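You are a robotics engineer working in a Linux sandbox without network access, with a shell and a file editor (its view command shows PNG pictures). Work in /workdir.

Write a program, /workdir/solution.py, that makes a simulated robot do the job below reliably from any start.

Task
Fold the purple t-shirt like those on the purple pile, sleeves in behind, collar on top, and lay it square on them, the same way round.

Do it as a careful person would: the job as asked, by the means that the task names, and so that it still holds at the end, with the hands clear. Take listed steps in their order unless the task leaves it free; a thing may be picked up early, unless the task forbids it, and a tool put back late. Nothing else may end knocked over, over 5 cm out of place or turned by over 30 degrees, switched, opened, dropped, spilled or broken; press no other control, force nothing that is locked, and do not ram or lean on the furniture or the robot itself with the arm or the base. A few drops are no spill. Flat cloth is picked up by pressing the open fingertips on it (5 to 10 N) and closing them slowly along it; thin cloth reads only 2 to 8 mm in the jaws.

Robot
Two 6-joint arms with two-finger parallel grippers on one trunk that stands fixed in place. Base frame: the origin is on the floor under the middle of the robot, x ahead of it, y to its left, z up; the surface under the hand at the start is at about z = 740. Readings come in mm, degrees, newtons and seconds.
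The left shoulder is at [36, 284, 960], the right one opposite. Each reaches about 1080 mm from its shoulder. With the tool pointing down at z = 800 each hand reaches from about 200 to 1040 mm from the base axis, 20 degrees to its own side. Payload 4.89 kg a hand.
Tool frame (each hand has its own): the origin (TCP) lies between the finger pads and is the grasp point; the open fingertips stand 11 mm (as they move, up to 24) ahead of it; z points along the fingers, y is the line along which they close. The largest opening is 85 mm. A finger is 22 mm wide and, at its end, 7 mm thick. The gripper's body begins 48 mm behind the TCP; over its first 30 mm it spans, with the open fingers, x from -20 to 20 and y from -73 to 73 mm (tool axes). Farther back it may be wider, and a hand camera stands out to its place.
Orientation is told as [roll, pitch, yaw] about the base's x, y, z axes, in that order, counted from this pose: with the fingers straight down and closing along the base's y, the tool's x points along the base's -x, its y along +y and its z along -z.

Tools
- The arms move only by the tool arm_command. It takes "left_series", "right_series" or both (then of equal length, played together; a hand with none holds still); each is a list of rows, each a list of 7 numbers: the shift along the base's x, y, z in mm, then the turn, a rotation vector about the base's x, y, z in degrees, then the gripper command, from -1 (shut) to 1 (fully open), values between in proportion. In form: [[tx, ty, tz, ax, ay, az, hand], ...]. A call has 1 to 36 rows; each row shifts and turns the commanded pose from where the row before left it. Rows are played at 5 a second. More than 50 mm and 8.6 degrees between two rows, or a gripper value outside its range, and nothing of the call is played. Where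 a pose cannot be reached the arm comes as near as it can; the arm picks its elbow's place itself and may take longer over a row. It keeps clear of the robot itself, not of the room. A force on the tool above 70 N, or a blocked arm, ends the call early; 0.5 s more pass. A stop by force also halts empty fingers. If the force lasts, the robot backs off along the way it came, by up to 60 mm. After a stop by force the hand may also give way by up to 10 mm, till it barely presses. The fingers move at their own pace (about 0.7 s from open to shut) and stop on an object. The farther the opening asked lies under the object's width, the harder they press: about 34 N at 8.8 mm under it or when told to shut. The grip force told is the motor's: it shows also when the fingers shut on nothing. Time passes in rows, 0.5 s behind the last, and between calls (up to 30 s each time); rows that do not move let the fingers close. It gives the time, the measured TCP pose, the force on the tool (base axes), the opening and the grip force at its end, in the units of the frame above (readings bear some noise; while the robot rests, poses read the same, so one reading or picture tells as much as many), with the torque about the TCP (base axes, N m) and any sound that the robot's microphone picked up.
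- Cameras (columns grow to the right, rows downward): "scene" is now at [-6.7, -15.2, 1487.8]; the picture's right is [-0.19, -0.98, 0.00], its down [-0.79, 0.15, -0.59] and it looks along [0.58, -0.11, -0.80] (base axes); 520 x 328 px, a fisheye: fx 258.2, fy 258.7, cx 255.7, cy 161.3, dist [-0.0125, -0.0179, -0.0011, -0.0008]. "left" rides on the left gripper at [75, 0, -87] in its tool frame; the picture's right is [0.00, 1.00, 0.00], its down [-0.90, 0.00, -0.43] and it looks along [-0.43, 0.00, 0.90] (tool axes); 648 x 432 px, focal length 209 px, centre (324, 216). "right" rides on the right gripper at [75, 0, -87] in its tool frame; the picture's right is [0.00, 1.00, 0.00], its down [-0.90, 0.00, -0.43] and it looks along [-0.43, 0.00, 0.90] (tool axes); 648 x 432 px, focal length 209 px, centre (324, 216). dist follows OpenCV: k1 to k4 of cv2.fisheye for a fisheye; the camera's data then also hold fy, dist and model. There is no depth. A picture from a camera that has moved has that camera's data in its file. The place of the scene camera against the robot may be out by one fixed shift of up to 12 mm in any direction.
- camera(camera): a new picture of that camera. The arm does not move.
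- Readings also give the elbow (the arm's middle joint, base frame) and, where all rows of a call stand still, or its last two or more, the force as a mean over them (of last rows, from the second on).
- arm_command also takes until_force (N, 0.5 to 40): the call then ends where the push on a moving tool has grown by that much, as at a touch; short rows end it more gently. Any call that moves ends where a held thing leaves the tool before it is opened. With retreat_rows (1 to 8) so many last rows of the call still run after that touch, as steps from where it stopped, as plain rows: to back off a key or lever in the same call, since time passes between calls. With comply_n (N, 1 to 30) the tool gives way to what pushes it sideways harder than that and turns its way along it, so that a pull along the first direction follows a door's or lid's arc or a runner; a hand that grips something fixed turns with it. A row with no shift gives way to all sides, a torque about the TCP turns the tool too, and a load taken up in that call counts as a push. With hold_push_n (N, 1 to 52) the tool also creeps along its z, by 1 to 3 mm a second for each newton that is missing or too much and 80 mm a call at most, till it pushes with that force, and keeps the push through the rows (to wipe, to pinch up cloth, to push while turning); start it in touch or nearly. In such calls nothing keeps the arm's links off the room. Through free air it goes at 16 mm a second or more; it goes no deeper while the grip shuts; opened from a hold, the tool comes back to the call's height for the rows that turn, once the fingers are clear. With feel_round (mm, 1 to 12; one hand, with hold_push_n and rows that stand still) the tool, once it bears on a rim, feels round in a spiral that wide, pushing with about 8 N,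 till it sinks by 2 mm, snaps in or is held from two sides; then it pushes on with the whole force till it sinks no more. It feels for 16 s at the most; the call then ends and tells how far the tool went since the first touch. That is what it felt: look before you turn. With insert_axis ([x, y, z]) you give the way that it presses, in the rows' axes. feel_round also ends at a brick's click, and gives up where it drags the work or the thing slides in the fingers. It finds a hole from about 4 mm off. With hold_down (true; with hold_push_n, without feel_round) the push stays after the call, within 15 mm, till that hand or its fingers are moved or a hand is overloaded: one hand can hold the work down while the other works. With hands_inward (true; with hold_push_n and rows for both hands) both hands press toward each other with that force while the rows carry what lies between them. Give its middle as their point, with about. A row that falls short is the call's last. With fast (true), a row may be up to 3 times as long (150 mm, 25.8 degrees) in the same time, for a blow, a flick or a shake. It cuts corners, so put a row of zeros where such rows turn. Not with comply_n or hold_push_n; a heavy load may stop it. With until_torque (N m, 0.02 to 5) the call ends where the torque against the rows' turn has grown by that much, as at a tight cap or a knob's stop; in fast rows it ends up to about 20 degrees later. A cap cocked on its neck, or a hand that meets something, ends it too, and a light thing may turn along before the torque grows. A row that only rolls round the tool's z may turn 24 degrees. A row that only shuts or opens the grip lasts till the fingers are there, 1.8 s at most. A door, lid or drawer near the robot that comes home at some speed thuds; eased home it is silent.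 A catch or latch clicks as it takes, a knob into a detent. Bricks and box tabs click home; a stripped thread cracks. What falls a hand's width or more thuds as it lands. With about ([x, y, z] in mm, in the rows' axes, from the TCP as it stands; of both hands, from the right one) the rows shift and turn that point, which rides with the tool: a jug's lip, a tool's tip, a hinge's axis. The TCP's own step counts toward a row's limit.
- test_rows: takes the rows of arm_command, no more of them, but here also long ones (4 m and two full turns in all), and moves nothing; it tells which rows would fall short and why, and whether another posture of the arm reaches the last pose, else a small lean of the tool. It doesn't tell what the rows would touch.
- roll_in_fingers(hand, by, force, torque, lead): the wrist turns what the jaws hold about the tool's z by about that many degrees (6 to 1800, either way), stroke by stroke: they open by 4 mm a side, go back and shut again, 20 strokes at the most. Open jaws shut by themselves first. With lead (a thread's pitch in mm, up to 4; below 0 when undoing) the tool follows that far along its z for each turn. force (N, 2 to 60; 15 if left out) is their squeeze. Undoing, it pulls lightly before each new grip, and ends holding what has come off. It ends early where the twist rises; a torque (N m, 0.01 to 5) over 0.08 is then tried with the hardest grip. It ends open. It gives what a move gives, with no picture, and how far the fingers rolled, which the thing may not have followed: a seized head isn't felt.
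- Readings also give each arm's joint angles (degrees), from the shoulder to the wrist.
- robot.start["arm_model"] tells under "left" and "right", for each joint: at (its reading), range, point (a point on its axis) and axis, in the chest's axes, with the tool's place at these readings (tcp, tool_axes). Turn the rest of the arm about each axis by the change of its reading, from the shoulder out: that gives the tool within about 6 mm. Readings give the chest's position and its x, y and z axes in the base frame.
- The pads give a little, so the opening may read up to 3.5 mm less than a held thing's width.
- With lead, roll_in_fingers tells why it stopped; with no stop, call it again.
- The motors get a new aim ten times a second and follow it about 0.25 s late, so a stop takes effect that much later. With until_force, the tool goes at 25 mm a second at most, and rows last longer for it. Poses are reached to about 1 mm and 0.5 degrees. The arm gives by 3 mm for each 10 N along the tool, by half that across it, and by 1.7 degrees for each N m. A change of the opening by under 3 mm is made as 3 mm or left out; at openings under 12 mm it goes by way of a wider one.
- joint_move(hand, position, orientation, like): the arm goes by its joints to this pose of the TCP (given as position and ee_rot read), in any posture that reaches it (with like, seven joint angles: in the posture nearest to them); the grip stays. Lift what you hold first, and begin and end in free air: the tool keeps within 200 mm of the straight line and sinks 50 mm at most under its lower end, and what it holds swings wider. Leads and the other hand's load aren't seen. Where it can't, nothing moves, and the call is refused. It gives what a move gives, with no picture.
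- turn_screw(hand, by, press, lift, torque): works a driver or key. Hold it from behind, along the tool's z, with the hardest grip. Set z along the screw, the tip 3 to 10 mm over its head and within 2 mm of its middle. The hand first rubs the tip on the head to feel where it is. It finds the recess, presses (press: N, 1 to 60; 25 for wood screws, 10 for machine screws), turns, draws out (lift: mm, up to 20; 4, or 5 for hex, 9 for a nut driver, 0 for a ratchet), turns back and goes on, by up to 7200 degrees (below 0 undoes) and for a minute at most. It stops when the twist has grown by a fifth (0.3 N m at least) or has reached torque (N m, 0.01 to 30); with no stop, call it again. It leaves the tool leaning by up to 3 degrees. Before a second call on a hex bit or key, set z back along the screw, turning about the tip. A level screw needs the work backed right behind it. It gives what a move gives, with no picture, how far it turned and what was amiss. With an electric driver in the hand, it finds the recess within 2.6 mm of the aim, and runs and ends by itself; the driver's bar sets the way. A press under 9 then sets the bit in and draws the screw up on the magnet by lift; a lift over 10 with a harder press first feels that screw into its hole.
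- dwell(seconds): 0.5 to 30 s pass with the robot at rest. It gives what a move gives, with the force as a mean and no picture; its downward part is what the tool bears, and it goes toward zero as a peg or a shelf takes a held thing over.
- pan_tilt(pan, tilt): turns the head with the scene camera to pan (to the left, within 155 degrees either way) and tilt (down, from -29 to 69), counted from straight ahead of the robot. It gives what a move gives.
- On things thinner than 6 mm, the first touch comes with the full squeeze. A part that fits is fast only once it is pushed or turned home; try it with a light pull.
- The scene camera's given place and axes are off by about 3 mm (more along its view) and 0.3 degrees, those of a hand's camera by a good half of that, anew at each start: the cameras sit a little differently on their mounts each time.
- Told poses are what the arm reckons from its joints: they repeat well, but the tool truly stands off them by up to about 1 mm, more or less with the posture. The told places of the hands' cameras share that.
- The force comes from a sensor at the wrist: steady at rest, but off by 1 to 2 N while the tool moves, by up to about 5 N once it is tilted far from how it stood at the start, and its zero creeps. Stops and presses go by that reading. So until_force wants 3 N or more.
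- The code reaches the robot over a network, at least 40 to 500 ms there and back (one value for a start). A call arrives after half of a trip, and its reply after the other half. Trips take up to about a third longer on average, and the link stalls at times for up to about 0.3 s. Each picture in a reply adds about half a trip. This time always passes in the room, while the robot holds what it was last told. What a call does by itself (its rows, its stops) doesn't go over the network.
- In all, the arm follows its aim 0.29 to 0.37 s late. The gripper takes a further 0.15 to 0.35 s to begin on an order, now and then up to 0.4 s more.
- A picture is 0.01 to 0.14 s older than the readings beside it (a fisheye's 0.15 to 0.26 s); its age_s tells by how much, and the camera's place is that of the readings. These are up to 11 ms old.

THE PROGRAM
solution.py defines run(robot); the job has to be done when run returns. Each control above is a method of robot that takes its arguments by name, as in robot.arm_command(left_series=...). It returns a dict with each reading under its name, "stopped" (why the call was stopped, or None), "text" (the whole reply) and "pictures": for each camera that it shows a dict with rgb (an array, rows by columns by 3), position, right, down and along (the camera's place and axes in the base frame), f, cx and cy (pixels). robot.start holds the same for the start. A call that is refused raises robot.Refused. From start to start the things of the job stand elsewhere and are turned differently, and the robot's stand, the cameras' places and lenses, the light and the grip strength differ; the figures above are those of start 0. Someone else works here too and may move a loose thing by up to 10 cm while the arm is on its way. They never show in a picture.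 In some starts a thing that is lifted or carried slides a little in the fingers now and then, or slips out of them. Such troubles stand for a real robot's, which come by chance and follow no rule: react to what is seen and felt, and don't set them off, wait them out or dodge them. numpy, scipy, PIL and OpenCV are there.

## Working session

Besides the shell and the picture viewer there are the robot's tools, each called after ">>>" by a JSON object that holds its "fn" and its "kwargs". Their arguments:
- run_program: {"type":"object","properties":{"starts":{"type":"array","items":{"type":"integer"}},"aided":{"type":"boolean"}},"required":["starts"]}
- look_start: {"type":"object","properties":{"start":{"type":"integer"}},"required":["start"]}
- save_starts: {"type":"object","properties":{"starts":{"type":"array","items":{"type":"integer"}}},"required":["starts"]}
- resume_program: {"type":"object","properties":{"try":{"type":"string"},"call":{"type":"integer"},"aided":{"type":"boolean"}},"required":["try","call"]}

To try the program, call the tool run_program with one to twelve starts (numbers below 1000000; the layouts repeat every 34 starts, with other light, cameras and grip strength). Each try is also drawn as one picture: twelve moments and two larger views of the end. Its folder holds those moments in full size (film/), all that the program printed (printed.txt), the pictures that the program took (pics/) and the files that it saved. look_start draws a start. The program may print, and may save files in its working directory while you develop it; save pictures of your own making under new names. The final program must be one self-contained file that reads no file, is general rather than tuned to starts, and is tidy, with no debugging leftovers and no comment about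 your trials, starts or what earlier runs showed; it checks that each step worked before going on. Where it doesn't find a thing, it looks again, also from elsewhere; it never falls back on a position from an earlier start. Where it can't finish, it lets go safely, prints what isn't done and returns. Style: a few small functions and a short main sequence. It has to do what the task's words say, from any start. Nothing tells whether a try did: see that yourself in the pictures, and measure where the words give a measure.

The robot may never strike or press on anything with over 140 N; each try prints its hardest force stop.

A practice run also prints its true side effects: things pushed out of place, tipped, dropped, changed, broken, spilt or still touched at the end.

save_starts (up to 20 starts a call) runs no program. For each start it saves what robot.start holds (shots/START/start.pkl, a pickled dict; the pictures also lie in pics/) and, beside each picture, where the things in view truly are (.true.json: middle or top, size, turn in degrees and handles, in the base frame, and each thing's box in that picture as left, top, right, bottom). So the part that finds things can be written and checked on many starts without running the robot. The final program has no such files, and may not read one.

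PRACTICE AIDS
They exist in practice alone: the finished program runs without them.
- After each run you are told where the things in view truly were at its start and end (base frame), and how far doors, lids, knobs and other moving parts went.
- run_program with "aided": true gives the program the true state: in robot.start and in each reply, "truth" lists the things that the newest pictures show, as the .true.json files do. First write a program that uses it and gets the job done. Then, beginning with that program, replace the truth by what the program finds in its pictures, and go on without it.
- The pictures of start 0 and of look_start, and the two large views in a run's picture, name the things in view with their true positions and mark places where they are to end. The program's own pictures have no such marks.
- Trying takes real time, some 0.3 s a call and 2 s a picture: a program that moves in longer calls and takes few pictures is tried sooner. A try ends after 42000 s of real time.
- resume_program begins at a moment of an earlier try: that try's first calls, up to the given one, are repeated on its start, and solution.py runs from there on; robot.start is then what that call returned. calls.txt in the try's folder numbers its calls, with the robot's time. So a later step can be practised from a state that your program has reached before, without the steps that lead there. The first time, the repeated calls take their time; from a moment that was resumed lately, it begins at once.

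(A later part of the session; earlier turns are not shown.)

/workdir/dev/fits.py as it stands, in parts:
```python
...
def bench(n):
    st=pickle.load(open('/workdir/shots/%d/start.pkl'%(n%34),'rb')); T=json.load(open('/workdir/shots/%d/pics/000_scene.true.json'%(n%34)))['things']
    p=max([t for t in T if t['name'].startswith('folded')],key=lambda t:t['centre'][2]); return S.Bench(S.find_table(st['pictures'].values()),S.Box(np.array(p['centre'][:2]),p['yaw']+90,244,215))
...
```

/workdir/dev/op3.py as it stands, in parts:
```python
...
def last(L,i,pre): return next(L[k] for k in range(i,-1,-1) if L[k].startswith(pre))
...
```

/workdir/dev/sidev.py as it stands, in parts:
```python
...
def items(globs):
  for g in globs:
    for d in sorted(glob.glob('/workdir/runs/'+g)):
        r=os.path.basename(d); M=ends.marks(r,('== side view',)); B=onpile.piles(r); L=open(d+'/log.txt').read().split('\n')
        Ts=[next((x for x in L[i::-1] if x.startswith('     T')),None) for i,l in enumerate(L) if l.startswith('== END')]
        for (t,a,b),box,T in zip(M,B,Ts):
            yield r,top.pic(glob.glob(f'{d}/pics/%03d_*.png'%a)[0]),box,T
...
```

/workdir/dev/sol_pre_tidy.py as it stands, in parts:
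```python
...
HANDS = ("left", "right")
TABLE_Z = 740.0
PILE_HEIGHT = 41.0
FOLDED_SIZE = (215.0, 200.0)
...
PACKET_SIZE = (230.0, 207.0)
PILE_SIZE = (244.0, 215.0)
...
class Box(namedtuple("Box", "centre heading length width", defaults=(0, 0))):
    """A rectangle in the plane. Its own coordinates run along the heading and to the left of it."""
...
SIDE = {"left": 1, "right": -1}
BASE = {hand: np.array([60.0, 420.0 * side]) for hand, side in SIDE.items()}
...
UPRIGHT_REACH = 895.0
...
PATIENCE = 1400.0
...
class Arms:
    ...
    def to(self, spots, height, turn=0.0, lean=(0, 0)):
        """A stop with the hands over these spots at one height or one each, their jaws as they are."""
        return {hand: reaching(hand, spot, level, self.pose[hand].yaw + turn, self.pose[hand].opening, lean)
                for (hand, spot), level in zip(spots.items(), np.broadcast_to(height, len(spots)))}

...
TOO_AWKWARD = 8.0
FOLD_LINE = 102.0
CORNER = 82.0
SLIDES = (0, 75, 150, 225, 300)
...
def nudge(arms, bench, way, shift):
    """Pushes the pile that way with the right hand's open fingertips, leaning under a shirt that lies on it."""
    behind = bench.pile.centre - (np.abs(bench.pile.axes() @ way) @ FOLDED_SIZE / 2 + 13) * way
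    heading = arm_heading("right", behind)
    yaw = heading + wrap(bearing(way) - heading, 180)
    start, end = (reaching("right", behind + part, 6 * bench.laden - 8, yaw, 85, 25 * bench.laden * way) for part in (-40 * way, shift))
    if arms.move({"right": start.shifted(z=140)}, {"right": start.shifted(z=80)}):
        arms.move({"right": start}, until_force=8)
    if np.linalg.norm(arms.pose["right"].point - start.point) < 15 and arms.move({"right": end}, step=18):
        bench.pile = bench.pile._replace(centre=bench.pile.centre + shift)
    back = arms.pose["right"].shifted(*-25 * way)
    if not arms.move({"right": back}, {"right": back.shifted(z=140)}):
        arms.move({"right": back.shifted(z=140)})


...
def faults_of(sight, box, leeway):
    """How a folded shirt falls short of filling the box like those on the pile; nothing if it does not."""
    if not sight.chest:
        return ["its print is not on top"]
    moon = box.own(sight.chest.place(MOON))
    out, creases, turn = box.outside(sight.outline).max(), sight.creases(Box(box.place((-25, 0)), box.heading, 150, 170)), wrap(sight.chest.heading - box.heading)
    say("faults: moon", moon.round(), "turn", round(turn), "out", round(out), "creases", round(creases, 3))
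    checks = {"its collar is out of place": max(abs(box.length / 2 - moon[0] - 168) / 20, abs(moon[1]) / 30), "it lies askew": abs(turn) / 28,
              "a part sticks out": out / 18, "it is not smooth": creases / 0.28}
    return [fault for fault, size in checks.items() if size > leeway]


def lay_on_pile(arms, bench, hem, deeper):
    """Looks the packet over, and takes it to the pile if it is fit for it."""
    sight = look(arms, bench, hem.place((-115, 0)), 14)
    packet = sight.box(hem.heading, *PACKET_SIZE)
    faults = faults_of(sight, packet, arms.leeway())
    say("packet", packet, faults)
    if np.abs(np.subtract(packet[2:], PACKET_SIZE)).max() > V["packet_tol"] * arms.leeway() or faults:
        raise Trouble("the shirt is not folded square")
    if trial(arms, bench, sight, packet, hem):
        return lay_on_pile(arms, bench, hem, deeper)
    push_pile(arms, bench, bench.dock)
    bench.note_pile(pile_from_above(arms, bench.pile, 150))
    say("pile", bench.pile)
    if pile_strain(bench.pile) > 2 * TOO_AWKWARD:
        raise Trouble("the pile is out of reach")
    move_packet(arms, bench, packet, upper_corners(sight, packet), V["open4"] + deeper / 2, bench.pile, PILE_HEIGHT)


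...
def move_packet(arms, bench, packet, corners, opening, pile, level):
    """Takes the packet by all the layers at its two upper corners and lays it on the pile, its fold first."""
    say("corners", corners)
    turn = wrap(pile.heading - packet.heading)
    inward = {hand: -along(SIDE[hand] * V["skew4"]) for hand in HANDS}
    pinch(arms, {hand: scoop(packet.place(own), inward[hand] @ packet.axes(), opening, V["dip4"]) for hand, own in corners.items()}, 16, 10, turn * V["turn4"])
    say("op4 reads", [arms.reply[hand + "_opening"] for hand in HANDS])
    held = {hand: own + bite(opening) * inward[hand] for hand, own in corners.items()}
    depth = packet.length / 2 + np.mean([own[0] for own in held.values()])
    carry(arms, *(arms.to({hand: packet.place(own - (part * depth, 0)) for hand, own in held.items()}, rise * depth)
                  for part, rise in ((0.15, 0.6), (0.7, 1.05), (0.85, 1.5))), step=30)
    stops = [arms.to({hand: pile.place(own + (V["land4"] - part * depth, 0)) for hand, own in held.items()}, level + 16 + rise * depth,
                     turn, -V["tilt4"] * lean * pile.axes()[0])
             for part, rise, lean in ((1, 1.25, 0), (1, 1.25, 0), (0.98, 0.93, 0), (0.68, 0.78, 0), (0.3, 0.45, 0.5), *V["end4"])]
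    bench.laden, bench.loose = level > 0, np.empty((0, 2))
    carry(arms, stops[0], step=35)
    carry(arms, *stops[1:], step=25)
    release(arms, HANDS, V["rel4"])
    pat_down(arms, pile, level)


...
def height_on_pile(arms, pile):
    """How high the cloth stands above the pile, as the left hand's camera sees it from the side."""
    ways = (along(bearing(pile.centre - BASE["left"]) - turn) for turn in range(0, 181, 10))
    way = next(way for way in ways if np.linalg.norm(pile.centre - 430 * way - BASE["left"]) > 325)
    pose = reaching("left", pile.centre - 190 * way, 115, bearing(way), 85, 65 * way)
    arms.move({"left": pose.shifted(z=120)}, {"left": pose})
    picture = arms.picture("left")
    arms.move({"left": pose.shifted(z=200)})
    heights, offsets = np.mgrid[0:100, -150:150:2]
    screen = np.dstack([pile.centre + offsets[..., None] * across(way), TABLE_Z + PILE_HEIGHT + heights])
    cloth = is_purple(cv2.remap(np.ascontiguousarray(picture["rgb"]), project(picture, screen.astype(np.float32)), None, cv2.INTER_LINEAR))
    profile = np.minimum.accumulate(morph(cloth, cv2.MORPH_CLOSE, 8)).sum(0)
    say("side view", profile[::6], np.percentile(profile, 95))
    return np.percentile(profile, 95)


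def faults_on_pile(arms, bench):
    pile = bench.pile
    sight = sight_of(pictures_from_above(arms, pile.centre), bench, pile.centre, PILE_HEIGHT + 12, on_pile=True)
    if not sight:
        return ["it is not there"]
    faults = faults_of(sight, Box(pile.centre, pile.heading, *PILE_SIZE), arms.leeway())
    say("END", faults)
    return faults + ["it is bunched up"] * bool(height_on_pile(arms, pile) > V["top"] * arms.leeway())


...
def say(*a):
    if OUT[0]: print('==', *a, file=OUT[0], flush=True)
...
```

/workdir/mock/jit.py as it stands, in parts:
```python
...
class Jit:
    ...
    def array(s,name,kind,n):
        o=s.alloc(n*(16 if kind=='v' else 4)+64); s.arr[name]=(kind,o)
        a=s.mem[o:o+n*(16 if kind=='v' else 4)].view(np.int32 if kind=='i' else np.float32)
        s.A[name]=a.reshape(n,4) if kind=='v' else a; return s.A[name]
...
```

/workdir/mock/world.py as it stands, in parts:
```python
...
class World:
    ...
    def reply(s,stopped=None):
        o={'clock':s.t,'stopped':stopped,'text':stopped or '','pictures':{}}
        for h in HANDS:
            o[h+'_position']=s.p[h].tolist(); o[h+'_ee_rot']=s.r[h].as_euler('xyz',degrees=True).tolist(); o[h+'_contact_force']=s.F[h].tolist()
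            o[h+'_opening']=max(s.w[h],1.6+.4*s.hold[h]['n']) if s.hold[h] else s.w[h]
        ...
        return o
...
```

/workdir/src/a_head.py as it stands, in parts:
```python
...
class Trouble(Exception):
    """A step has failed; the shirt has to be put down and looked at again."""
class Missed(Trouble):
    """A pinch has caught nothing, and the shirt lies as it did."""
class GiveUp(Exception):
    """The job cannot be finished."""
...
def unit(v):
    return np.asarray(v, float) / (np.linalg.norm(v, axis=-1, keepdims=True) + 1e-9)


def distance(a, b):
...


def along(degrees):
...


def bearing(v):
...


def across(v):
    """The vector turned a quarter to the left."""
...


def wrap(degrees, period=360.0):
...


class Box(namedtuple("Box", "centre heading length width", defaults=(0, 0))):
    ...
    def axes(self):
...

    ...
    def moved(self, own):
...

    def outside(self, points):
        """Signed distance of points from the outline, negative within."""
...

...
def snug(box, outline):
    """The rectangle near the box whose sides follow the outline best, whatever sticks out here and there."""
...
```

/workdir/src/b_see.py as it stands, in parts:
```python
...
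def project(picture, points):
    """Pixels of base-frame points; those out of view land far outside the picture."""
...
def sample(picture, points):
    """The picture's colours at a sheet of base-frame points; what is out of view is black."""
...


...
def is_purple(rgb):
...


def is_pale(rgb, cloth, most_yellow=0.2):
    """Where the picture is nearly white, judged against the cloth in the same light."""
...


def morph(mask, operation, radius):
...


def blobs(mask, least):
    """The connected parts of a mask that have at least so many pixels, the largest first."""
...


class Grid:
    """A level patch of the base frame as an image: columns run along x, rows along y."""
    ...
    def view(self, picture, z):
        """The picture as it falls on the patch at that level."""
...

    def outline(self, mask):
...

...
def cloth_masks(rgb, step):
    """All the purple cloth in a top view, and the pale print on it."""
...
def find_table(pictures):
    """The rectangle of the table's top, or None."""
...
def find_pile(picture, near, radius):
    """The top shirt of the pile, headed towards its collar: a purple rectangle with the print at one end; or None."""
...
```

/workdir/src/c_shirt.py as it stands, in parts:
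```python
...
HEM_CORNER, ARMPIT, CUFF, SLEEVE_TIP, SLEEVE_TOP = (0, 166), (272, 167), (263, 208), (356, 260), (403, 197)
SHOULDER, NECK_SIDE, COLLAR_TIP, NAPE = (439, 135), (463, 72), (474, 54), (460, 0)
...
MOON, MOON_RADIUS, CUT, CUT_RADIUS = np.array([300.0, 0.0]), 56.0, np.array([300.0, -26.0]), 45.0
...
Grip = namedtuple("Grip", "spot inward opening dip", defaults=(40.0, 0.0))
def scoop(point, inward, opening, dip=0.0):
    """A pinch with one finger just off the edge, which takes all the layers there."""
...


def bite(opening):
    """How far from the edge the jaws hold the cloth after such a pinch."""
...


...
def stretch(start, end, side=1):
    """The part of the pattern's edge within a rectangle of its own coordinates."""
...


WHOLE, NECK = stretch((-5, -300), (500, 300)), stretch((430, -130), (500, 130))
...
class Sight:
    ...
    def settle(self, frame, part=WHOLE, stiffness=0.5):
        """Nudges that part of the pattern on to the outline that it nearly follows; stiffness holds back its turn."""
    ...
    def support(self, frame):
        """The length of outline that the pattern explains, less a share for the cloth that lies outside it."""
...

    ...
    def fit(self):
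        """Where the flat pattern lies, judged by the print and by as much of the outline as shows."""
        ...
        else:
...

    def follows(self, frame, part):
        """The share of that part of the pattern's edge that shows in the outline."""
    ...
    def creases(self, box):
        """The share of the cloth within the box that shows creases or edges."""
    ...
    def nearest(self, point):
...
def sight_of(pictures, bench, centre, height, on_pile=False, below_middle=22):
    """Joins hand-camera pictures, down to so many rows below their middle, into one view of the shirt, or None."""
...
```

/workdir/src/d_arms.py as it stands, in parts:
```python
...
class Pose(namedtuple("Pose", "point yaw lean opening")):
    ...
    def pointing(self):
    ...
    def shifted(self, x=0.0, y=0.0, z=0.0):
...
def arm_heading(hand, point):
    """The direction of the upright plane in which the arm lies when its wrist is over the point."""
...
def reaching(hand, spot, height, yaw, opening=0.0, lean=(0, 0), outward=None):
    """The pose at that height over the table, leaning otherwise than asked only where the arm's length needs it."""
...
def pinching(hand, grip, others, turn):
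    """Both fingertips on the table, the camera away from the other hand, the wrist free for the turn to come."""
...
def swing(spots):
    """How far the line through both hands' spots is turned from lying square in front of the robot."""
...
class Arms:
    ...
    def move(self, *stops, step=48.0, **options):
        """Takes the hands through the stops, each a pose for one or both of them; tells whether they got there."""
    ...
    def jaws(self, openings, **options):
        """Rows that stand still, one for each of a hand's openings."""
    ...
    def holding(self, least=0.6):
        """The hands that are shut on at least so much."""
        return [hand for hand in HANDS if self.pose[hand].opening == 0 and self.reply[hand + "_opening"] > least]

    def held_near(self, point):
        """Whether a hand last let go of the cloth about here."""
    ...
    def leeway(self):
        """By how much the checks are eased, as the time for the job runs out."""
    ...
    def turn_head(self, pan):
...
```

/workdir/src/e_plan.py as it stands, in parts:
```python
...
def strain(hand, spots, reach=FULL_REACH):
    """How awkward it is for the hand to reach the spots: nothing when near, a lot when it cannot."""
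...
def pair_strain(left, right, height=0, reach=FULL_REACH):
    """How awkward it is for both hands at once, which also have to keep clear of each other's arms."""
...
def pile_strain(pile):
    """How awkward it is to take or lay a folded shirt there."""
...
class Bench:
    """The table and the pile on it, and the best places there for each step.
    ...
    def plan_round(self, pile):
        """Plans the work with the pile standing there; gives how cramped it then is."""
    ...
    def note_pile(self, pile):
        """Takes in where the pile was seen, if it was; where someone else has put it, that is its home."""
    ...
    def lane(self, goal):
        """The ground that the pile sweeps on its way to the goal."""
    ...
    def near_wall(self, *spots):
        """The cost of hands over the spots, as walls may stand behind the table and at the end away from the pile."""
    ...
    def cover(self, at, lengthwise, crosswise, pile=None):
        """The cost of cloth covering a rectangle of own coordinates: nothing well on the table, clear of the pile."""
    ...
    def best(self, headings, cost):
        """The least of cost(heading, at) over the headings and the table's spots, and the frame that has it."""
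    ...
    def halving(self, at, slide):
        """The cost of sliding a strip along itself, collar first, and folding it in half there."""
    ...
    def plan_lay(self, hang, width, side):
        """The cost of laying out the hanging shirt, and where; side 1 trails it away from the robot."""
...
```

```bash
cd /workdir; cat > src/f_steps.py <<'E'


# ---------------------------------------------------------------- looking

def stand_back(arms, hands=HANDS):
    """Draws the hands back to their own sides, one by one if the arms are in each other's way."""
    stop = {hand: reaching(hand, BASE[hand] + (380, 30 * SIDE[hand]), 420, 0, WIDE_OPEN) for hand in hands}
    if not arms.move(stop):
        for hand in [*hands] * 2:
            arms.move({hand: stop[hand]})


def overhead(hand, spot, height):
    """The pose from which the hand's camera looks down on the spot and on what lies inward of it."""
    offset = spot - BASE[hand]
    spot = BASE[hand] + unit(offset) * np.clip(np.linalg.norm(offset), 330, 870)
    return reaching(hand, spot, height, -90 * SIDE[hand], WIDE_OPEN)


def pile_from_above(arms, expected, radius):
    """The pile as the right hand's camera sees it, if it is that near to where it is expected."""
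    arms.move({"right": overhead("right", expected.centre + (0, 30), 250)})
    return find_pile(arms.picture("right"), expected.centre, radius)


def survey(arms):
    """Finds the table and the pile, turning the head until it has."""
    pictures = list(arms.robot.start["pictures"].values())
    for pan in (0, -40, 40):
        arms.turn_head(pan)
        pictures.insert(0, arms.picture("scene"))
        table = find_table(pictures)
        pile = next(filter(None, (find_pile(picture, np.array([600.0, 0.0]), 800) for picture in pictures)), None)
        if table and pile:
            stand_back(arms, ["left"])
            return Bench(table, pile_from_above(arms, pile, 150) or pile)
        stand_back(arms)
    raise GiveUp("the table or the pile was not found")


def locate(arms, bench):
    """Roughly where the loose shirt lies, as the head's camera sees it; None if it is not beside the pile."""
    grid = Grid((800, 0), 900, 5.0)
    free = (bench.pile.outside(grid.points) > 40) & (bench.table.outside(grid.points) < 0)
    for pan in (None, -40, 40):
        if pan:
            stand_back(arms)
            arms.turn_head(pan)
        cloth, _ = cloth_masks(grid.view(arms.picture("scene"), TABLE_Z + 15), grid.step)
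        parts = blobs(cloth & free, 6000 / grid.step ** 2)
        if parts:
            return grid.points[parts[0]].mean(0)
    return None


def pictures_from_above(arms, centre):
    stop = {hand: overhead(hand, centre + (0, 130 * SIDE[hand]), 430) for hand in HANDS}
    if not arms.move(stop):
        stand_back(arms)
        arms.move(stop)
    return [arms.picture(hand) for hand in HANDS]


def look(arms, bench, centre, thickness=4):
    """The loose shirt from above, with both hands' cameras."""
    for _ in range(4):
        sight = sight_of(pictures_from_above(arms, centre), bench, centre, thickness)
        if not sight:
            break
        if abs(sight.centre[1] - centre[1]) < 120:
            bench.loose = sight.outline
            return sight
        centre = sight.centre
    raise Trouble("the shirt is not where it was left")


def print_faces_robot(arms, bench):
    """Whether the head's camera sees the print on the shirt that hangs between the hands."""
    picture = arms.picture("scene")
    below = (arms.pose["left"].point + arms.pose["right"].point) / 2 - (0, 0, 170)
    pixel = project(picture, below[None])[0, ::-1]
    purple = is_purple(picture["rgb"])
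    parts = blobs(morph(purple, cv2.MORPH_OPEN, 1), 300)
    if not parts:
        raise Trouble("no shirt hangs between the hands")
    shirt = min(parts, key=lambda part: distance(np.argwhere(part), pixel).min())
    pale = np.uint8(is_pale(picture["rgb"], shirt, 1))
    pile = project(picture, np.column_stack([bench.pile.corners(), [TABLE_Z + PILE_HEIGHT] * 4]))
    if np.abs(pile).max() < 1000:
        cv2.fillConvexPoly(pale, np.int32(pile), 0)
    return (pale & ~purple & ndimage.binary_fill_holes(morph(shirt, cv2.MORPH_CLOSE, 4))).sum() > 50


# ---------------------------------------------------------------- handling cloth

# What the shut jaws read at most with nothing, one layer, and the upper half of a folded shirt between them.
NO_CLOTH, ONE_LAYER, UPPER_HALF = 1.0, 2.3, 6.8


def spots_of(grips):
    return {hand: grips[hand].spot for hand in HANDS}


def try_pinch(arms, grips, thickness, push, turn):
    """Presses open fingertips on the cloth and closes them; gives how much each hand then holds."""
    poses = {hand: pinching(hand, grip, [grips[other].spot for other in grips if other != hand], turn)
             for hand, grip in grips.items()}
    above = {hand: reaching(hand, pose.point[:2], 120, pose.yaw, pose.opening) for hand, pose in poses.items()}
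    if not arms.move(above, {hand: pose.shifted(z=thickness + 2) for hand, pose in poses.items()}):
        raise Trouble("the hands were stopped on their way to the cloth")
    openings = {hand: [grip.opening] * 3 + [0] for hand, grip in grips.items()}
    arms.jaws(openings, hold_push_n=push, insert_axis=[0, 0, -1])
    return {hand: arms.reply[hand + "_opening"] for hand in grips}


def pinch(arms, grips, thickness=6.0, push=7, turn=0.0):
    if min(try_pinch(arms, grips, thickness, push, turn).values()) < NO_CLOTH:
        raise Missed("a pinch missed the cloth")


def carry(arms, *stops, **options):
    """A move with cloth in the hands, which has to be there still at its end."""
    held = arms.holding()
    if not arms.move(*stops, **options) or arms.holding() != held:
        raise Trouble("the cloth slipped, or a hand was stopped")


def release(arms, hands=HANDS, opening=34.0):
    """Opens the jaws and draws the fingers out of the cloth along themselves."""
    arms.let_go_at = list(arms.spots(hands).values())
    arms.jaws({hand: [opening] for hand in hands})
    back = {hand: arms.pose[hand].shifted(*-35 * arms.pose[hand].pointing()) for hand in hands}
    arms.move(back, {hand: reaching(hand, pose.point[:2], pose.point[2] - TABLE_Z + 80, pose.yaw, opening)
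                     for hand, pose in back.items()})


def lay_strip(arms, bench, hand):
    """Hangs the shirt from one hand and lays it out in a line, both ends within reach; gives where it then lies."""
    def cost(_, at):
        held, free, start = at(0, 0), at(480, 0), at(500, 0)
        return (strain(hand, held) + strain(hand, start, 930) + bench.near_wall(held, start)
                + np.minimum(pair_strain(held, free), pair_strain(free, held)) + bench.cover(at, (0, 500), (-90, 90)))

    _, frame = bench.best(range(0, 360, 20), cost)
    carry(arms, arms.to(arms.spots([hand]), max(250, arms.height(hand))),
          *(arms.to({hand: frame.place((a, 0))}, height) for a, height in ((500, 590), (60, 60), (0, 15))))
    release(arms, [hand])
    return frame.place((250, 0))


def let_go(arms, bench):
    """Puts down whatever is still held after a step has failed, and lifts the hands."""
    for _ in range(3):
        aloft = [hand for hand in arms.holding() if arms.height(hand) > 100]
        try:
            if len(aloft) == 1:
                free = [hand for hand in HANDS if hand not in aloft]
                release(arms, free)
                stand_back(arms, free)
                lay_strip(arms, bench, aloft[0])
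                return
            if aloft:
                carry(arms, arms.to(arms.spots(), 70))
            break
        except Trouble:
            continue
    release(arms)
E
cat > src/g_spread.py <<'E'


# ---------------------------------------------------------------- spreading

FACE_DOWN = 12.0            # the cost of laying the shirt out with its back up
SHOULDER_HOLD = (448, 112)
WAD_AREA = 55000            # the most that the shirt covers when it is crumpled or folded


def landmark(arms, sight, frame, wanted, beyond, side):
    """The point of the outline that stands for a wanted point of the pattern, and how doubtful it is."""
    point = sight.nearest(frame.place(np.multiply(beyond, (1, side))))
    gap = distance(point, frame.place(np.multiply(wanted, (1, side))))
    rumpled = sight.creases(Box(point, 0, 120, 120))
    return point, gap / 25 + 4 * rumpled + 3 * (arms.held_near(point) and (gap > 18 or rumpled > 0.3))


def known_holds(arms, sight, frame):
    """Holds by the shoulders and the hem's corners: for each its doubt, its hang and its two points."""
    shoulders = [landmark(arms, sight, frame, SHOULDER_HOLD, SHOULDER_HOLD, side) for side in (1, -1)]
    corners = [landmark(arms, sight, frame, HEM_CORNER, (-45, 215), side) for side in (1, -1)]
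    sides = [(BY_SIDE, 1.5, pair) for pair in zip(shoulders, corners)]
    for hang, doubt, pair in [(BY_SHOULDERS, 1, shoulders), (BY_HEM, 0, corners), *sides]:
        points, doubts = zip(*pair)
        yield doubt + sum(doubts) + 4 * all(map(arms.held_near, points)), hang, points


def blind_holds(arms, sight):
    """Holds for a shape that tells little: a wad by its ends, else a long edge that was not held last."""
    if sight.area < WAD_AREA:
        spans = distance(sight.outline[:, None], sight.outline)
        yield 8, BY_ANY, sight.outline[list(np.unravel_index(spans.argmax(), spans.shape))]
    corners = cv2.approxPolyDP(cv2.convexHull(np.float32(sight.outline)), 28, True)[:, 0].astype(float)
    for points in zip(corners, np.roll(corners, 1, 0)):
        yield 13 - min(distance(*points), 400) / 100 + 2 * sum(map(arms.held_near, points)) ** 2, BY_ANY, points


def prospect(bench, sight, hang, grips):
    """The cost of what follows a hold: little room to lay the shirt face up or to fold it, or a hang that repeats."""
    left, right = spots_of(grips).values()
    face_up = int(np.sign(across(left - right) @ (left - sight.centre))) * (1 if sight.chest else -1)
    cramp = np.clip(bench.lays[hang, face_up] - bench.lays[hang, -face_up], 0, FACE_DOWN) / 4
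    drawback = min(bench.drawback(next(iter(grips))), 6) if hang is BY_SIDE else 0
    return cramp + drawback + 1.2 * bench.hangs[-4:].count(hang) + abs(swing(spots_of(grips))) / 300


def holds(arms, bench, sight, frame):
    """The hangs and grips that are within reach, the most promising first."""
    candidates = list(blind_holds(arms, sight))
    if sight.area > 70000 and (sight.chest or sight.support(frame) > 560):
        candidates += known_holds(arms, sight, frame)
    found = []
    for (doubt, hang, points), hands in itertools.product(candidates, (HANDS, HANDS[::-1])):
        grips = {hand: sight.grip(point, 30 if hang is BY_SHOULDERS else 40) for hand, point in zip(hands, points)}
        spots = spots_of(grips).values()
        if pair_strain(*spots) + bench.near_wall(*spots) / 2 < TOO_AWKWARD and distance(*spots) > 175:
            found.append((doubt + pair_strain(*spots) / 4 + prospect(bench, sight, hang, grips), hang, grips))
    found.sort(key=lambda entry: entry[0])
    say("holds", [(round(d, 1), h.depth) for d, h, _ in found[:5]])
    return [entry[1:] for entry in found]


def hang_up(arms, bench, height, lift=150, widest=620):
    """Lifts the shirt in front of the head's camera and draws it just taut; gives the distance of the hands."""
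    def cost(_, at):
        return (pair_strain(at(0, 230), at(0, -230), height, 980) + bench.cover(at, (-60, 60), (-230, 230))
                + (distance(at(0, 0), (620, 100)) / 200) ** 2)

    _, frame = bench.best((-15, 0, 15), cost)
    slack, taut = ({hand: frame.place((0, SIDE[hand] * width / 2)) for hand in HANDS}
                   for width in (distance(*arms.spots().values()) - 15, widest))
    carry(arms, arms.to(arms.spots(), lift), arms.to(slack, height, swing(slack) - swing(arms.spots())))
    if abs(arms.pan - bearing(frame.centre)) > 20:
        arms.turn_head(bearing(frame.centre))
    arms.move(arms.to(taut, height), step=12, until_force=3.5)
    if len(arms.holding()) < 2:
        raise Trouble("the cloth slipped")
    return distance(*arms.spots().values()) - 8


def lay_out(arms, bench, hang, width):
    """Lays the hanging shirt down, trailing behind the hands, face up if there is room; gives where it then lies."""
    face_up = -1 if print_faces_robot(arms, bench) else 1
    plans = {side: bench.plan_lay(hang, width, side) for side in (1, -1)}
    side = min(plans, key=lambda side: plans[side][0] + FACE_DOWN * (side != face_up))
    frame, start = plans[side][1], hang.depth + 10
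    say("lay", round(plans[side][0], 1), frame, side, face_up, width)
    path = [({hand: frame.place((a, side * SIDE[hand] * width / 2)) for hand in HANDS}, height)
            for a, height in ((start, start + 30), (start, start + 30), (60, 35), (0, 10))]
    turn = swing(path[0][0]) - swing(arms.spots())
    carry(arms, *(arms.to(spots, height, turn) for spots, height in path), step=45)
    release(arms)
    return frame.place((220, 0))


def take_apart(arms, bench, box, level):
    """Takes a folded shirt at that level up by its upper half alone and lays it out; gives where it then lies."""
    openings = dict.fromkeys(HANDS, 28)
    for lengthwise in (70, 50, 70, 35, 0):
        grips = {hand: Grip(box.place((lengthwise, SIDE[hand] * CORNER)), box.axes()[0], openings[hand])
                 for hand in HANDS}
        caught = try_pinch(arms, grips, level + 20, 6, -box.heading)
        say("apart reads", list(caught.values()), list(openings.values()))
        if not lengthwise or all(NO_CLOTH < mm < UPPER_HALF for mm in caught.values()):
            break
        release(arms)
        openings = {hand: max(openings[hand] + 9 * (mm <= NO_CLOTH) - 5 * (mm >= UPPER_HALF), 16)
                    for hand, mm in caught.items()}
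    width = hang_up(arms, bench, BY_SHOULDERS.depth + 50, level + 400, 2 * CORNER + 15)
    return lay_out(arms, bench, BY_SHOULDERS, width)


def draw_near(arms, bench, sight):
    """Brings a shirt that only one hand reaches to where both do; gives where it then lies."""
    hand, point = min(itertools.product(HANDS, sight.outline[::4]),
                      key=lambda entry: strain(*entry) + bench.near_wall(entry[1]))
    stand_back(arms, [other for other in HANDS if other != hand])
    pinch(arms, {hand: sight.grip(point)})
    return lay_strip(arms, bench, hand)


def spread_once(arms, bench, sight, frame, mishaps):
    """Takes the shirt up and lays it out more open, in another way after mishaps; gives where it then lies."""
    if sight.chest and sight.area < WAD_AREA and mishaps == 1:
        packet = sight.box(wrap(sight.chest.heading), *PACKET_SIZE)
        if pile_strain(packet) < TOO_AWKWARD / 2:
            return take_apart(arms, bench, packet, 0)
    ways = holds(arms, bench, sight, frame)[mishaps // 2:]
    if not ways:
        return draw_near(arms, bench, sight)
    hang, grips = ways[0]
    bench.hangs.append(hang)
    pinch(arms, grips, turn=-swing(spots_of(grips)))
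    return lay_out(arms, bench, hang, hang_up(arms, bench, hang.depth + 50))
E
cat > src/h_fold.py <<'E'


# ---------------------------------------------------------------- folding

NECK_LINE, HEM_LINE = 104, 114  # from the shirt's middle to the pinches for the first side
STRIP_SIZE = (460.0, 207.0)     # of the shirt with both sides folded in
OVERLAP = 12                    # by how much the collar is laid beyond the hem


def side_grips(sight, frame, side, deeper):
    """The pinches at the shoulder's and the hem's end of a side's fold line, and that side's faults (1 is much)."""
    neck_part, hem_part = stretch((430, -30), (500, 125), side), stretch((-5, 60), (130, 180), side)
    neck, hem = sight.settle(frame, NECK, 20), sight.settle(frame, hem_part, 5)
    shoulder = neck.place((sight.edge(neck, 0, NECK_LINE * side) - 17, NECK_LINE * side))
    corner = hem.place((-sight.edge(hem, 180, -HEM_LINE * side), HEM_LINE * side))
    faults = np.array([(1 - sight.follows(neck, neck_part)) / 0.35,
                       (1 - sight.follows(hem, hem_part)) / 0.4,
                       distance(neck.own(corner), (0, HEM_LINE * side)) / 35,
                       abs(neck.own(sight.chest.place(MOON))[1]) / 22,
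                       sight.creases(Box(frame.place((280, 65 * side)), frame.heading, 200, 130)) / 0.05,
                       sight.creases(Box(frame.place((250, 0)), frame.heading, 260, 240)) / 0.2])
    say("side", side, faults.round(2))
    return (Grip(shoulder, neck.axes()[1], 28), scoop(corner, hem.axes()[0], 48 + deeper, 2)), faults


def fold_line(bench, sight, frame, leeway, deeper):
    """The side that is best fit for folding, and the hands' grips on it, the shoulder's first; None if neither is."""
    found = []
    for side in (1, -1) if sight.chest and sight.area > 115000 else ():
        ends, faults = side_grips(sight, frame, side, deeper)
        for hands in (HANDS, HANDS[::-1]):
            grips = dict(zip(hands, ends))
            spots = spots_of(grips).values()
            drawback = bench.drawback(hands[0], [side]) / max(1, len(bench.hangs) / 5)
            awkward = pair_strain(*spots) + bench.near_wall(*spots) / 2 + drawback
            if faults.max() < 1.15 * leeway and awkward < TOO_AWKWARD:
                found.append((awkward + 10 * faults.mean(), side, grips))
    return min(found, key=lambda entry: entry[0])[1:] if found else None


def fold_first_side(arms, bench, side, grips):
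    """Hangs the shirt from a fold line and lays it face down, the side beyond the line on top; gives its frame."""
    shoulder_hand, hem_hand = grips
    _, place = bench.plans[shoulder_hand, side]
    say("plan", bench.plans[shoulder_hand, side][0], place, side, list(grips))
    bench.hangs.clear()
    held = {shoulder_hand: 10 + distance(*spots_of(grips).values()), hem_hand: 16}
    path = [({hand: place.place((a, b * side)) for hand, a in held.items()}, height, lean * side * place.axes()[1])
            for b, height, lean in ((282, 430, 0), (282, 400, 0), (-35, 65, 15), (-FOLD_LINE, 12, 25))]
    turn = swing(path[0][0]) - swing(spots_of(grips))
    pinch(arms, grips, turn=turn)
    say("op1 reads", [arms.reply[hand + "_opening"] for hand in grips])
    if hem_hand not in arms.holding(ONE_LAYER):
        raise Missed("only the upper layer of the hem was caught")
    carry(arms, arms.to(arms.spots(), 150), *(arms.to(spots, height, turn, lean) for spots, height, lean in path),
          step=42)
    release(arms, opening=24)
    return place


def crease_of(sight, place, side):
    """The frame along the first side's crease, from the hem's end on."""
    own = place.own(sight.outline)
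    edge = own[(own[:, 0] > 40) & (own[:, 0] < 400) & (own[:, 1] * side < -30)]
    if len(edge) < 30:
        raise Trouble("the shirt does not lie as it was laid")
    slope, offset = np.polyfit(*edge.T, 1)
    say("crease", round(slope, 3), round(offset), "bent", np.std(edge[:, 1] - slope * edge[:, 0]).round(1))
    if np.std(edge[:, 1] - slope * edge[:, 0]) > 9:
        raise Trouble("the first side is not folded straight")
    crease = Box(place.place((0, offset)), place.heading + bearing((1, slope)))
    return crease.moved((-np.median([sight.edge(crease, 180, -b * side) for b in (60, 110, 160)]), 0))


def open_side(sight, crease, side):
    """The shirt's frame by its neck, the open sleeve's tip, and how far along and out the open hem corner lies."""
    neck = sight.settle(crease.moved((0, FOLD_LINE * side)), stretch((430, -80), (500, 130), side), 50)
    tip = sight.nearest(neck.place((390, 330 * side)))
    hem = -sight.edge(crease, 180, -200 * side)
    seam = sight.edge(crease, 90 * side, -(hem + 22) * side)
    faults = (abs(crease.own(neck.place(NAPE))[1] * side - NECK_LINE) / 18, abs(seam - 245) / 45, abs(hem) / 36,
              sight.creases(Box(crease.place((230, 195 * side)), crease.heading, 380, 70)) / 0.13,
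              distance(neck.own(tip) * (1, side), SLEEVE_TIP) / 70)
    say("second: nape", (crease.own(neck.place(NAPE)) * (1, side)).round(), "seam", round(seam), "hem", round(hem), "tip", neck.own(tip).round(), "faults", np.round(faults, 2))
    if max(faults) > 1:
        raise Trouble("the open side does not lie flat")
    return neck, tip, hem, seam


def turn_over(arms, line, side, grips, ends):
    """Takes two points of a flap in an arc over the line, to their ends in its coordinates."""
    starts = line.own([grip.spot for grip in grips])
    hands = min((HANDS, HANDS[::-1]),
                key=lambda order: sum(pair_strain(*line.place(own)[::SIDE[order[0]]]) for own in (starts, ends)))
    say("grips", hands, starts.round().ravel(), ends.round().ravel())
    pinch(arms, dict(zip(hands, grips)))
    radii = np.maximum(np.abs(starts[:, 1]) - 15, 20)
    path = [(dict(zip(hands, line.place(starts + (ends - starts) * part))), 10 + rise * radii, lean)
            for part, rise, lean in ((0.12, 0.6, 0), (0.48, 0.9, 9), (0.85, 0.6, 21), (1, 0.2, 30), (1, 0.03, 30))]
    carry(arms, *(arms.to(spots, heights, 0, lean * side * line.axes()[1]) for spots, heights, lean in path), step=25)
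    release(arms, opening=24)


def fold_second_side(arms, bench, place, side, deeper):
    """Takes the open side by the sleeve and at the hem and turns it over on to the back; gives the strip's frame."""
    sight = look(arms, bench, place.place((230, 50 * side)))
    crease = crease_of(sight, place, side)
    neck, tip, hem, seam = open_side(sight, crease, side)
    width = np.clip(2 * side * crease.own(neck.place(NAPE))[1], 198, 212)
    line = crease.moved((0, width * side))
    grips = [sight.grip(tip, 34 + deeper),
             scoop(crease.place((hem + 22, seam * side)), -side * crease.axes()[1], 30 + deeper)]
    sleeve, corner = (grip.spot + grip.opening / 2 * grip.inward for grip in grips)
    mirrored = line.own([(sleeve + neck.place((366, 227 * side))) / 2, corner]) * (1, -1)
    narrower = np.clip(width - seam + 48, 4, width - 185)  # a hem flap under 48 mm would spring open again
    turn_over(arms, line, side, grips, mirrored + np.outer((10, 4 - 2 * narrower), (0, side)))
    return crease.moved((0, width / 2 * side))


def strip_of(sight, place):
    """The frame of the shirt with both sides folded in, from its hem on, and its length."""
    box = sight.box(place.heading, *STRIP_SIZE)
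    widths = [sight.edge(box, 90, -a) + sight.edge(box, -90, a) for a in (-200, -100, 0, 100, 170)]
    say("strip", box, "out", box.outside(sight.outline).max().round(), "off", place.own(box.centre), "widths", np.round(widths))
    if abs(box.length - STRIP_SIZE[0]) > 30 or np.abs(np.subtract(widths, STRIP_SIZE[1])).max() > 30:
        raise Trouble("the sides are not folded straight")
    return box.moved((-box.length / 2, 0))


def shoulder_grip(sight, strip, way, opening, deeper):
    """A slanting pinch of all the layers at the strip's shoulder on that side, and the point of it that is held."""
    offset = way * np.clip(sight.edge(strip, 90 * way, -415 * way) - 10, 78, 98)
    shoulder = strip.place((sight.edge(strip, 0, offset) - 6 - deeper, offset))
    inward = -along(strip.heading + 30 * way)
    return scoop(shoulder, inward, opening, 4), strip.own(shoulder + bite(opening) * inward)


def hem_of(arms, bench, expected):
    """Where the strip lies, from its hem on, as the hands' cameras see it while they hold the other end."""
    sight = sight_of([arms.picture(hand) for hand in HANDS], bench, expected.centre, 8, below_middle=200)
    edge = sight.outline[expected.own(sight.outline)[:, 0] < 130] if sight else []
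    if len(edge) < 50:
        return expected
    box = snug(Box(expected.place((200, 0)), expected.heading, 400, STRIP_SIZE[1]), edge)
    end, near_end = expected.own(box.place([(-box.length / 2, 0), (40 - box.length / 2, 0)]))
    say("hem", np.round((end[0], near_end[1])), round(box.width), round(box.heading - expected.heading))
    hem = expected.place(np.clip((end[0], near_end[1]), -40, 40))
    return Box(hem, expected.heading + wrap(bearing(expected.place((430, 0)) - hem) - expected.heading))


def fold_in_half(arms, bench, place, side, deeper):
    """Takes the strip by its shoulders, sleeves and all, and turns them over on to the hem; gives the packet's box."""
    sight = look(arms, bench, place.place((230, 0)), 8)
    strip = strip_of(sight, place)
    slide = min(SLIDES, key=lambda slide: bench.halving(lambda *own: strip.place(own), slide))
    slid, fold, grips, held = strip.moved((slide, 0)), (strip.length - OVERLAP) / 2, {}, {}
    for hand, way in zip(HANDS, (-1, 1)):
        grips[hand], held[hand] = shoulder_grip(sight, strip, way, 48 if way == side else 44, deeper)
    pinch(arms, grips, 10, 9)
    say("slide", slide, "held", held, "op3 reads", {hand: arms.reply[hand + "_opening"] for hand in HANDS}, "op2 side", HANDS[side > 0])

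    def stop(frame, part, height, lean=0):
        spots = {hand: frame.place((fold + part * (a - fold), b)) for hand, (a, b) in held.items()}
        return arms.to(spots, height, 0, lean * frame.axes()[0])

    carry(arms, stop(strip, 0.95, 65), stop(slid, 0.94, 70), stop(slid, 0.6, 110), stop(slid, 0, 115), step=40)
    hem = hem_of(arms, bench, slid)
    carry(arms, stop(hem, -0.6, 90, 15), stop(hem, -0.92, 50, 25), stop(hem, -1, 20, 25), step=40)
    release(arms, opening=24)
    return Box(hem.place((PACKET_SIZE[0] / 2, 0)), hem.heading + 180, *PACKET_SIZE)
E
cat > src/i_pile.py <<'E'


# ---------------------------------------------------------------- the pile

THICKEST = 43.0         # the most that a neatly folded shirt stands above the pile
PACKET_OPENING = 64.0
PACKET_SLANT = 25.0     # jaws that slant by so much arch the collar between them, so that it does not droop
# How the packet is laid: how far short of their goal and how high the hands are, in lengths of it, and their lean.
LAYING = ((1, 1.25, 0), (0.98, 0.93, 0), (0.68, 0.78, 0), (0.3, 0.45, 4), (0.05, 0.2, 8), (-0.01, 0.08, 8), (0.02, 0, 8))


def nudge(arms, bench, way, shift):
    """Pushes the pile that way with the right hand's open fingertips, leaning under a shirt that lies on it."""
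    behind = bench.pile.centre - (np.abs(bench.pile.axes() @ way) @ FOLDED_SIZE / 2 + 13) * way
    heading = arm_heading("right", behind)
    yaw, height, lean = heading + wrap(bearing(way) - heading, 180), 6 * bench.laden - 8, 25 * bench.laden * way
    start, end = (reaching("right", behind + part, height, yaw, WIDE_OPEN, lean) for part in (-40 * way, shift))
    if arms.move({"right": start.shifted(z=140)}, {"right": start.shifted(z=80)}):
        arms.move({"right": start}, until_force=8)
    if distance(arms.pose["right"].point, start.point) < 15 and arms.move({"right": end}, step=18):
        bench.pile = bench.pile._replace(centre=bench.pile.centre + shift)
    back = arms.pose["right"].shifted(*-25 * way)
    if not arms.move({"right": back}, {"right": back.shifted(z=140)}):
        arms.move({"right": back.shifted(z=140)})


def push_pile(arms, bench, goal):
    """Slides the pile to the goal unless the loose shirt is in the way, looking at it before and after each push."""
    if distance(goal.centre, bench.pile.centre) <= 25 or (bench.lane(goal).outside(bench.loose) <= 30).any():
        return
    stand_back(arms, ["left"])
    for pushes_left in range(4, -1, -1):
        bench.pile = pile_from_above(arms, bench.pile, 250) or bench.pile
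        say("pushed", bench.pile)
        error = -goal.own(bench.pile.centre)
        axis, most = np.abs(error).argmax(), np.abs(error).max()
        if most < 15 or not pushes_left:
            break
        way, aside = np.sign(error[axis]) * goal.axes()[axis], np.clip(error[1 - axis], -most / 6, most / 6)
        nudge(arms, bench, way, most * way + aside * goal.axes()[1 - axis])
    bench.plan_round(bench.pile)


def faults_of(sight, box, leeway):
    """How a folded shirt falls short of filling the box like those on the pile; nothing if it does not."""
    if not sight or not sight.chest:
        return ["its print is not on top"]
    moon = box.own(sight.chest.place(MOON))
    sizes = {"its collar is out of place": max(abs(box.length / 2 - moon[0] - 168) / 20, abs(moon[1]) / 30),
             "it lies askew": abs(wrap(sight.chest.heading - box.heading)) / 28,
             "a part sticks out": box.outside(sight.outline).max() / 18,
             "it is not smooth": sight.creases(Box(box.place((-25, 0)), box.heading, 150, 170)) / 0.28}
    say("faults: moon", moon.round(), "turn", round(wrap(sight.chest.heading - box.heading)), "out", round(18 * sizes["a part sticks out"]), "creases", round(0.28 * sizes["it is not smooth"], 3))
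    return [fault for fault, size in sizes.items() if size > leeway]


def take_packet(arms, sight, packet, opening):
    """Lifts the packet by all the layers at its two upper corners; gives the points of it that are held."""
    grips, held = {}, {}
    for hand, side in SIDE.items():
        corner = np.array([min(sight.edge(packet, 0, side * CORNER) - 4, packet.length / 2 - 18), side * (CORNER + 14)])
        inward = -along(side * PACKET_SLANT)
        grips[hand] = scoop(packet.place(corner), inward @ packet.axes(), opening, 6)
        held[hand] = corner + bite(opening) * inward
    say("corners", {hand: held[hand] + bite(opening) * along(SIDE[hand] * PACKET_SLANT) for hand in HANDS})
    pinch(arms, grips, 16, 10)
    say("op4 reads", [arms.reply[hand + "_opening"] for hand in HANDS])
    depth = packet.length / 2 + np.mean([own[0] for own in held.values()])
    carry(arms, *(arms.to({hand: packet.place(own - (part * depth, 0)) for hand, own in held.items()}, rise * depth)
                  for part, rise in ((0.15, 0.6), (0.7, 1.05), (0.85, 1.5))), step=30)
    return held


def lay_packet(arms, bench, packet, held):
    """Carries the hanging packet to the pile and lays it on it, its fold first."""
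    pile, depth = bench.pile, packet.length / 2 + np.mean([own[0] for own in held.values()])
    stops = [arms.to({hand: pile.place(own - (8 + part * depth, 0)) for hand, own in held.items()},
                     PILE_HEIGHT + 16 + rise * depth, wrap(pile.heading - packet.heading), -lean * pile.axes()[0])
             for part, rise, lean in LAYING]
    bench.laden, bench.loose = True, np.empty((0, 2))
    carry(arms, stops[0], step=35)
    carry(arms, *stops, step=25)
    release(arms, opening=40)


def pat_down(arms, pile, lengthwise):
    """Flattens the two corners at one end of the shirt on the pile."""
    def pose(hand, height):
        spot = pile.place((lengthwise, SIDE[hand] * 78))
        splay = SIDE[hand] * 25 if distance(spot, BASE[hand]) < UPRIGHT_REACH else 0
        return reaching(hand, spot, PILE_HEIGHT + height, pile.heading + splay, 30)

    high, close, down = ({hand: pose(hand, height) for hand in HANDS} for height in (110, 45, 14))
    if arms.move(high, close):
        arms.move(down, step=10)
    arms.move(high)


def lay_on_pile(arms, bench, expected, deeper):
    """Looks the packet over, and takes it to the pile if it is fit for it."""
    sight = look(arms, bench, expected.centre, 14)
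    packet = sight.box(expected.heading, *PACKET_SIZE)
    misfit = np.abs(np.subtract(packet[2:], PACKET_SIZE)).max()
    say("packet", packet, faults_of(sight, packet, arms.leeway()))
    if misfit > 22 * arms.leeway() or faults_of(sight, packet, arms.leeway()):
        raise Trouble("the shirt is not folded square")
    push_pile(arms, bench, bench.dock)
    bench.note_pile(pile_from_above(arms, bench.pile, 150))
    say("pile", bench.pile)
    if pile_strain(bench.pile) > 2 * TOO_AWKWARD:
        raise Trouble("the pile is out of reach")
    lay_packet(arms, bench, packet, take_packet(arms, sight, packet, PACKET_OPENING + deeper / 2))
    for lengthwise in (78, -88):
        pat_down(arms, bench.pile, lengthwise)


def height_on_pile(arms, pile):
    """How high the cloth stands above the pile, as the left hand's camera sees it from the side."""
    ways = (along(bearing(pile.centre - BASE["left"]) - turn) for turn in range(0, 181, 10))
    way = next(way for way in ways if distance(pile.centre - 430 * way, BASE["left"]) > 325)
    pose = reaching("left", pile.centre - 190 * way, 115, bearing(way), WIDE_OPEN, 65 * way)
    arms.move({"left": pose.shifted(z=120)}, {"left": pose})
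    picture = arms.picture("left")
    arms.move({"left": pose.shifted(z=200)})
    heights, offsets = np.mgrid[0:100, -150:150:2]
    screen = np.dstack([pile.centre + offsets[..., None] * across(way), TABLE_Z + PILE_HEIGHT + heights])
    profile = np.minimum.accumulate(morph(is_purple(sample(picture, screen)), cv2.MORPH_CLOSE, 8)).sum(0)
    say("side view", profile[::6], np.percentile(profile, 95))
    return np.percentile(profile, 95)


def faults_on_pile(arms, bench):
    """What is amiss with the shirt on the pile, seen from above and from the side."""
    pile = bench.pile
    sight = sight_of(pictures_from_above(arms, pile.centre), bench, pile.centre, PILE_HEIGHT + 12, on_pile=True)
    faults = faults_of(sight, Box(pile.centre, pile.heading, *PILE_SIZE), arms.leeway())
    say("END", faults)
    if height_on_pile(arms, pile) > THICKEST * arms.leeway():
        faults.append("it is bunched up")
    return faults
E
git mv 2>/dev/null; rm src/i_main.py; cat > src/j_main.py <<'E'


# ---------------------------------------------------------------- the job

def persist(step, arms, *arguments):
    """Does a step, looking anew and pinching deeper if a pinch catches nothing."""
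    for deeper in (0, 7):
        try:
            return step(arms, *arguments, deeper)
        except Missed:
            say("missed")
            release(arms)
    return step(arms, *arguments, 14)


def fetch(arms, bench):
    """Where the loose shirt lies; one that was badly laid on the pile is taken off it first."""
    centre = locate(arms, bench)
    if centre is not None:
        return centre
    if not bench.laden:
        raise GiveUp("the loose shirt was not found")
    return take_apart(arms, bench, bench.pile, PILE_HEIGHT)


def make_room(arms, bench, sight):
    """Slides the pile to its parking place, if it has one."""
    bench.laden = bench.laden and bench.pile.outside(sight.points).min() < 45
    if bench.park:
        push_pile(arms, bench, bench.park)


def fold_and_stack(arms, bench, side, grips):
    """Takes the flat shirt through all the folds and on to the pile; gives what is amiss with it there."""
    place = fold_first_side(arms, bench, side, grips)
    strip = persist(fold_second_side, arms, bench, place, side)
    packet = persist(fold_in_half, arms, bench, strip, side)
    persist(lay_on_pile, arms, bench, packet)
    return faults_on_pile(arms, bench)


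def do_job(arms, bench):
    """Spreads the shirt out until it can be folded, and begins again until it lies neatly on the pile."""
    centre, mishaps = None, 0
    while arms.reply["clock"] < PATIENCE:
        try:
            sight = look(arms, bench, fetch(arms, bench) if centre is None else centre)
            frame, centre = sight.fit(), None
            make_room(arms, bench, sight)
            say("LOOK", "area", sight.area, "support", round(sight.support(frame)), frame)
            line = mishaps < 2 and fold_line(bench, sight, frame, arms.leeway(), 10 * mishaps)
            if not line:
                centre, mishaps = spread_once(arms, bench, sight, frame, mishaps), 0
                continue
            faults, mishaps = fold_and_stack(arms, bench, *line), 0
            if not faults:
                return
            if arms.leeway() > 1:
                raise GiveUp("the shirt lies on the pile, but " + " and ".join(faults))
        except Trouble as trouble:
            say("TROUBLE", trouble)
            centre, mishaps = None, mishaps + 1 if bench.hangs or isinstance(trouble, Missed) else 1
            let_go(arms, bench)
    raise GiveUp("the shirt could not be folded")
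E
grep -n "mishaps" /tmp/src_pre/i_main.py
```

```text
34:    centre, mishaps = None, 0
41:            line = mishaps < 2 and fold_line(bench, sight, frame, 1.15 * arms.leeway(), 10 * mishaps)
45:                centre, mishaps = spread_once(arms, bench, sight, frame, mishaps), 0
47:            place, mishaps = fold_first_side(arms, bench, *line), 0
60:            centre, mishaps = None, mishaps + 1
```

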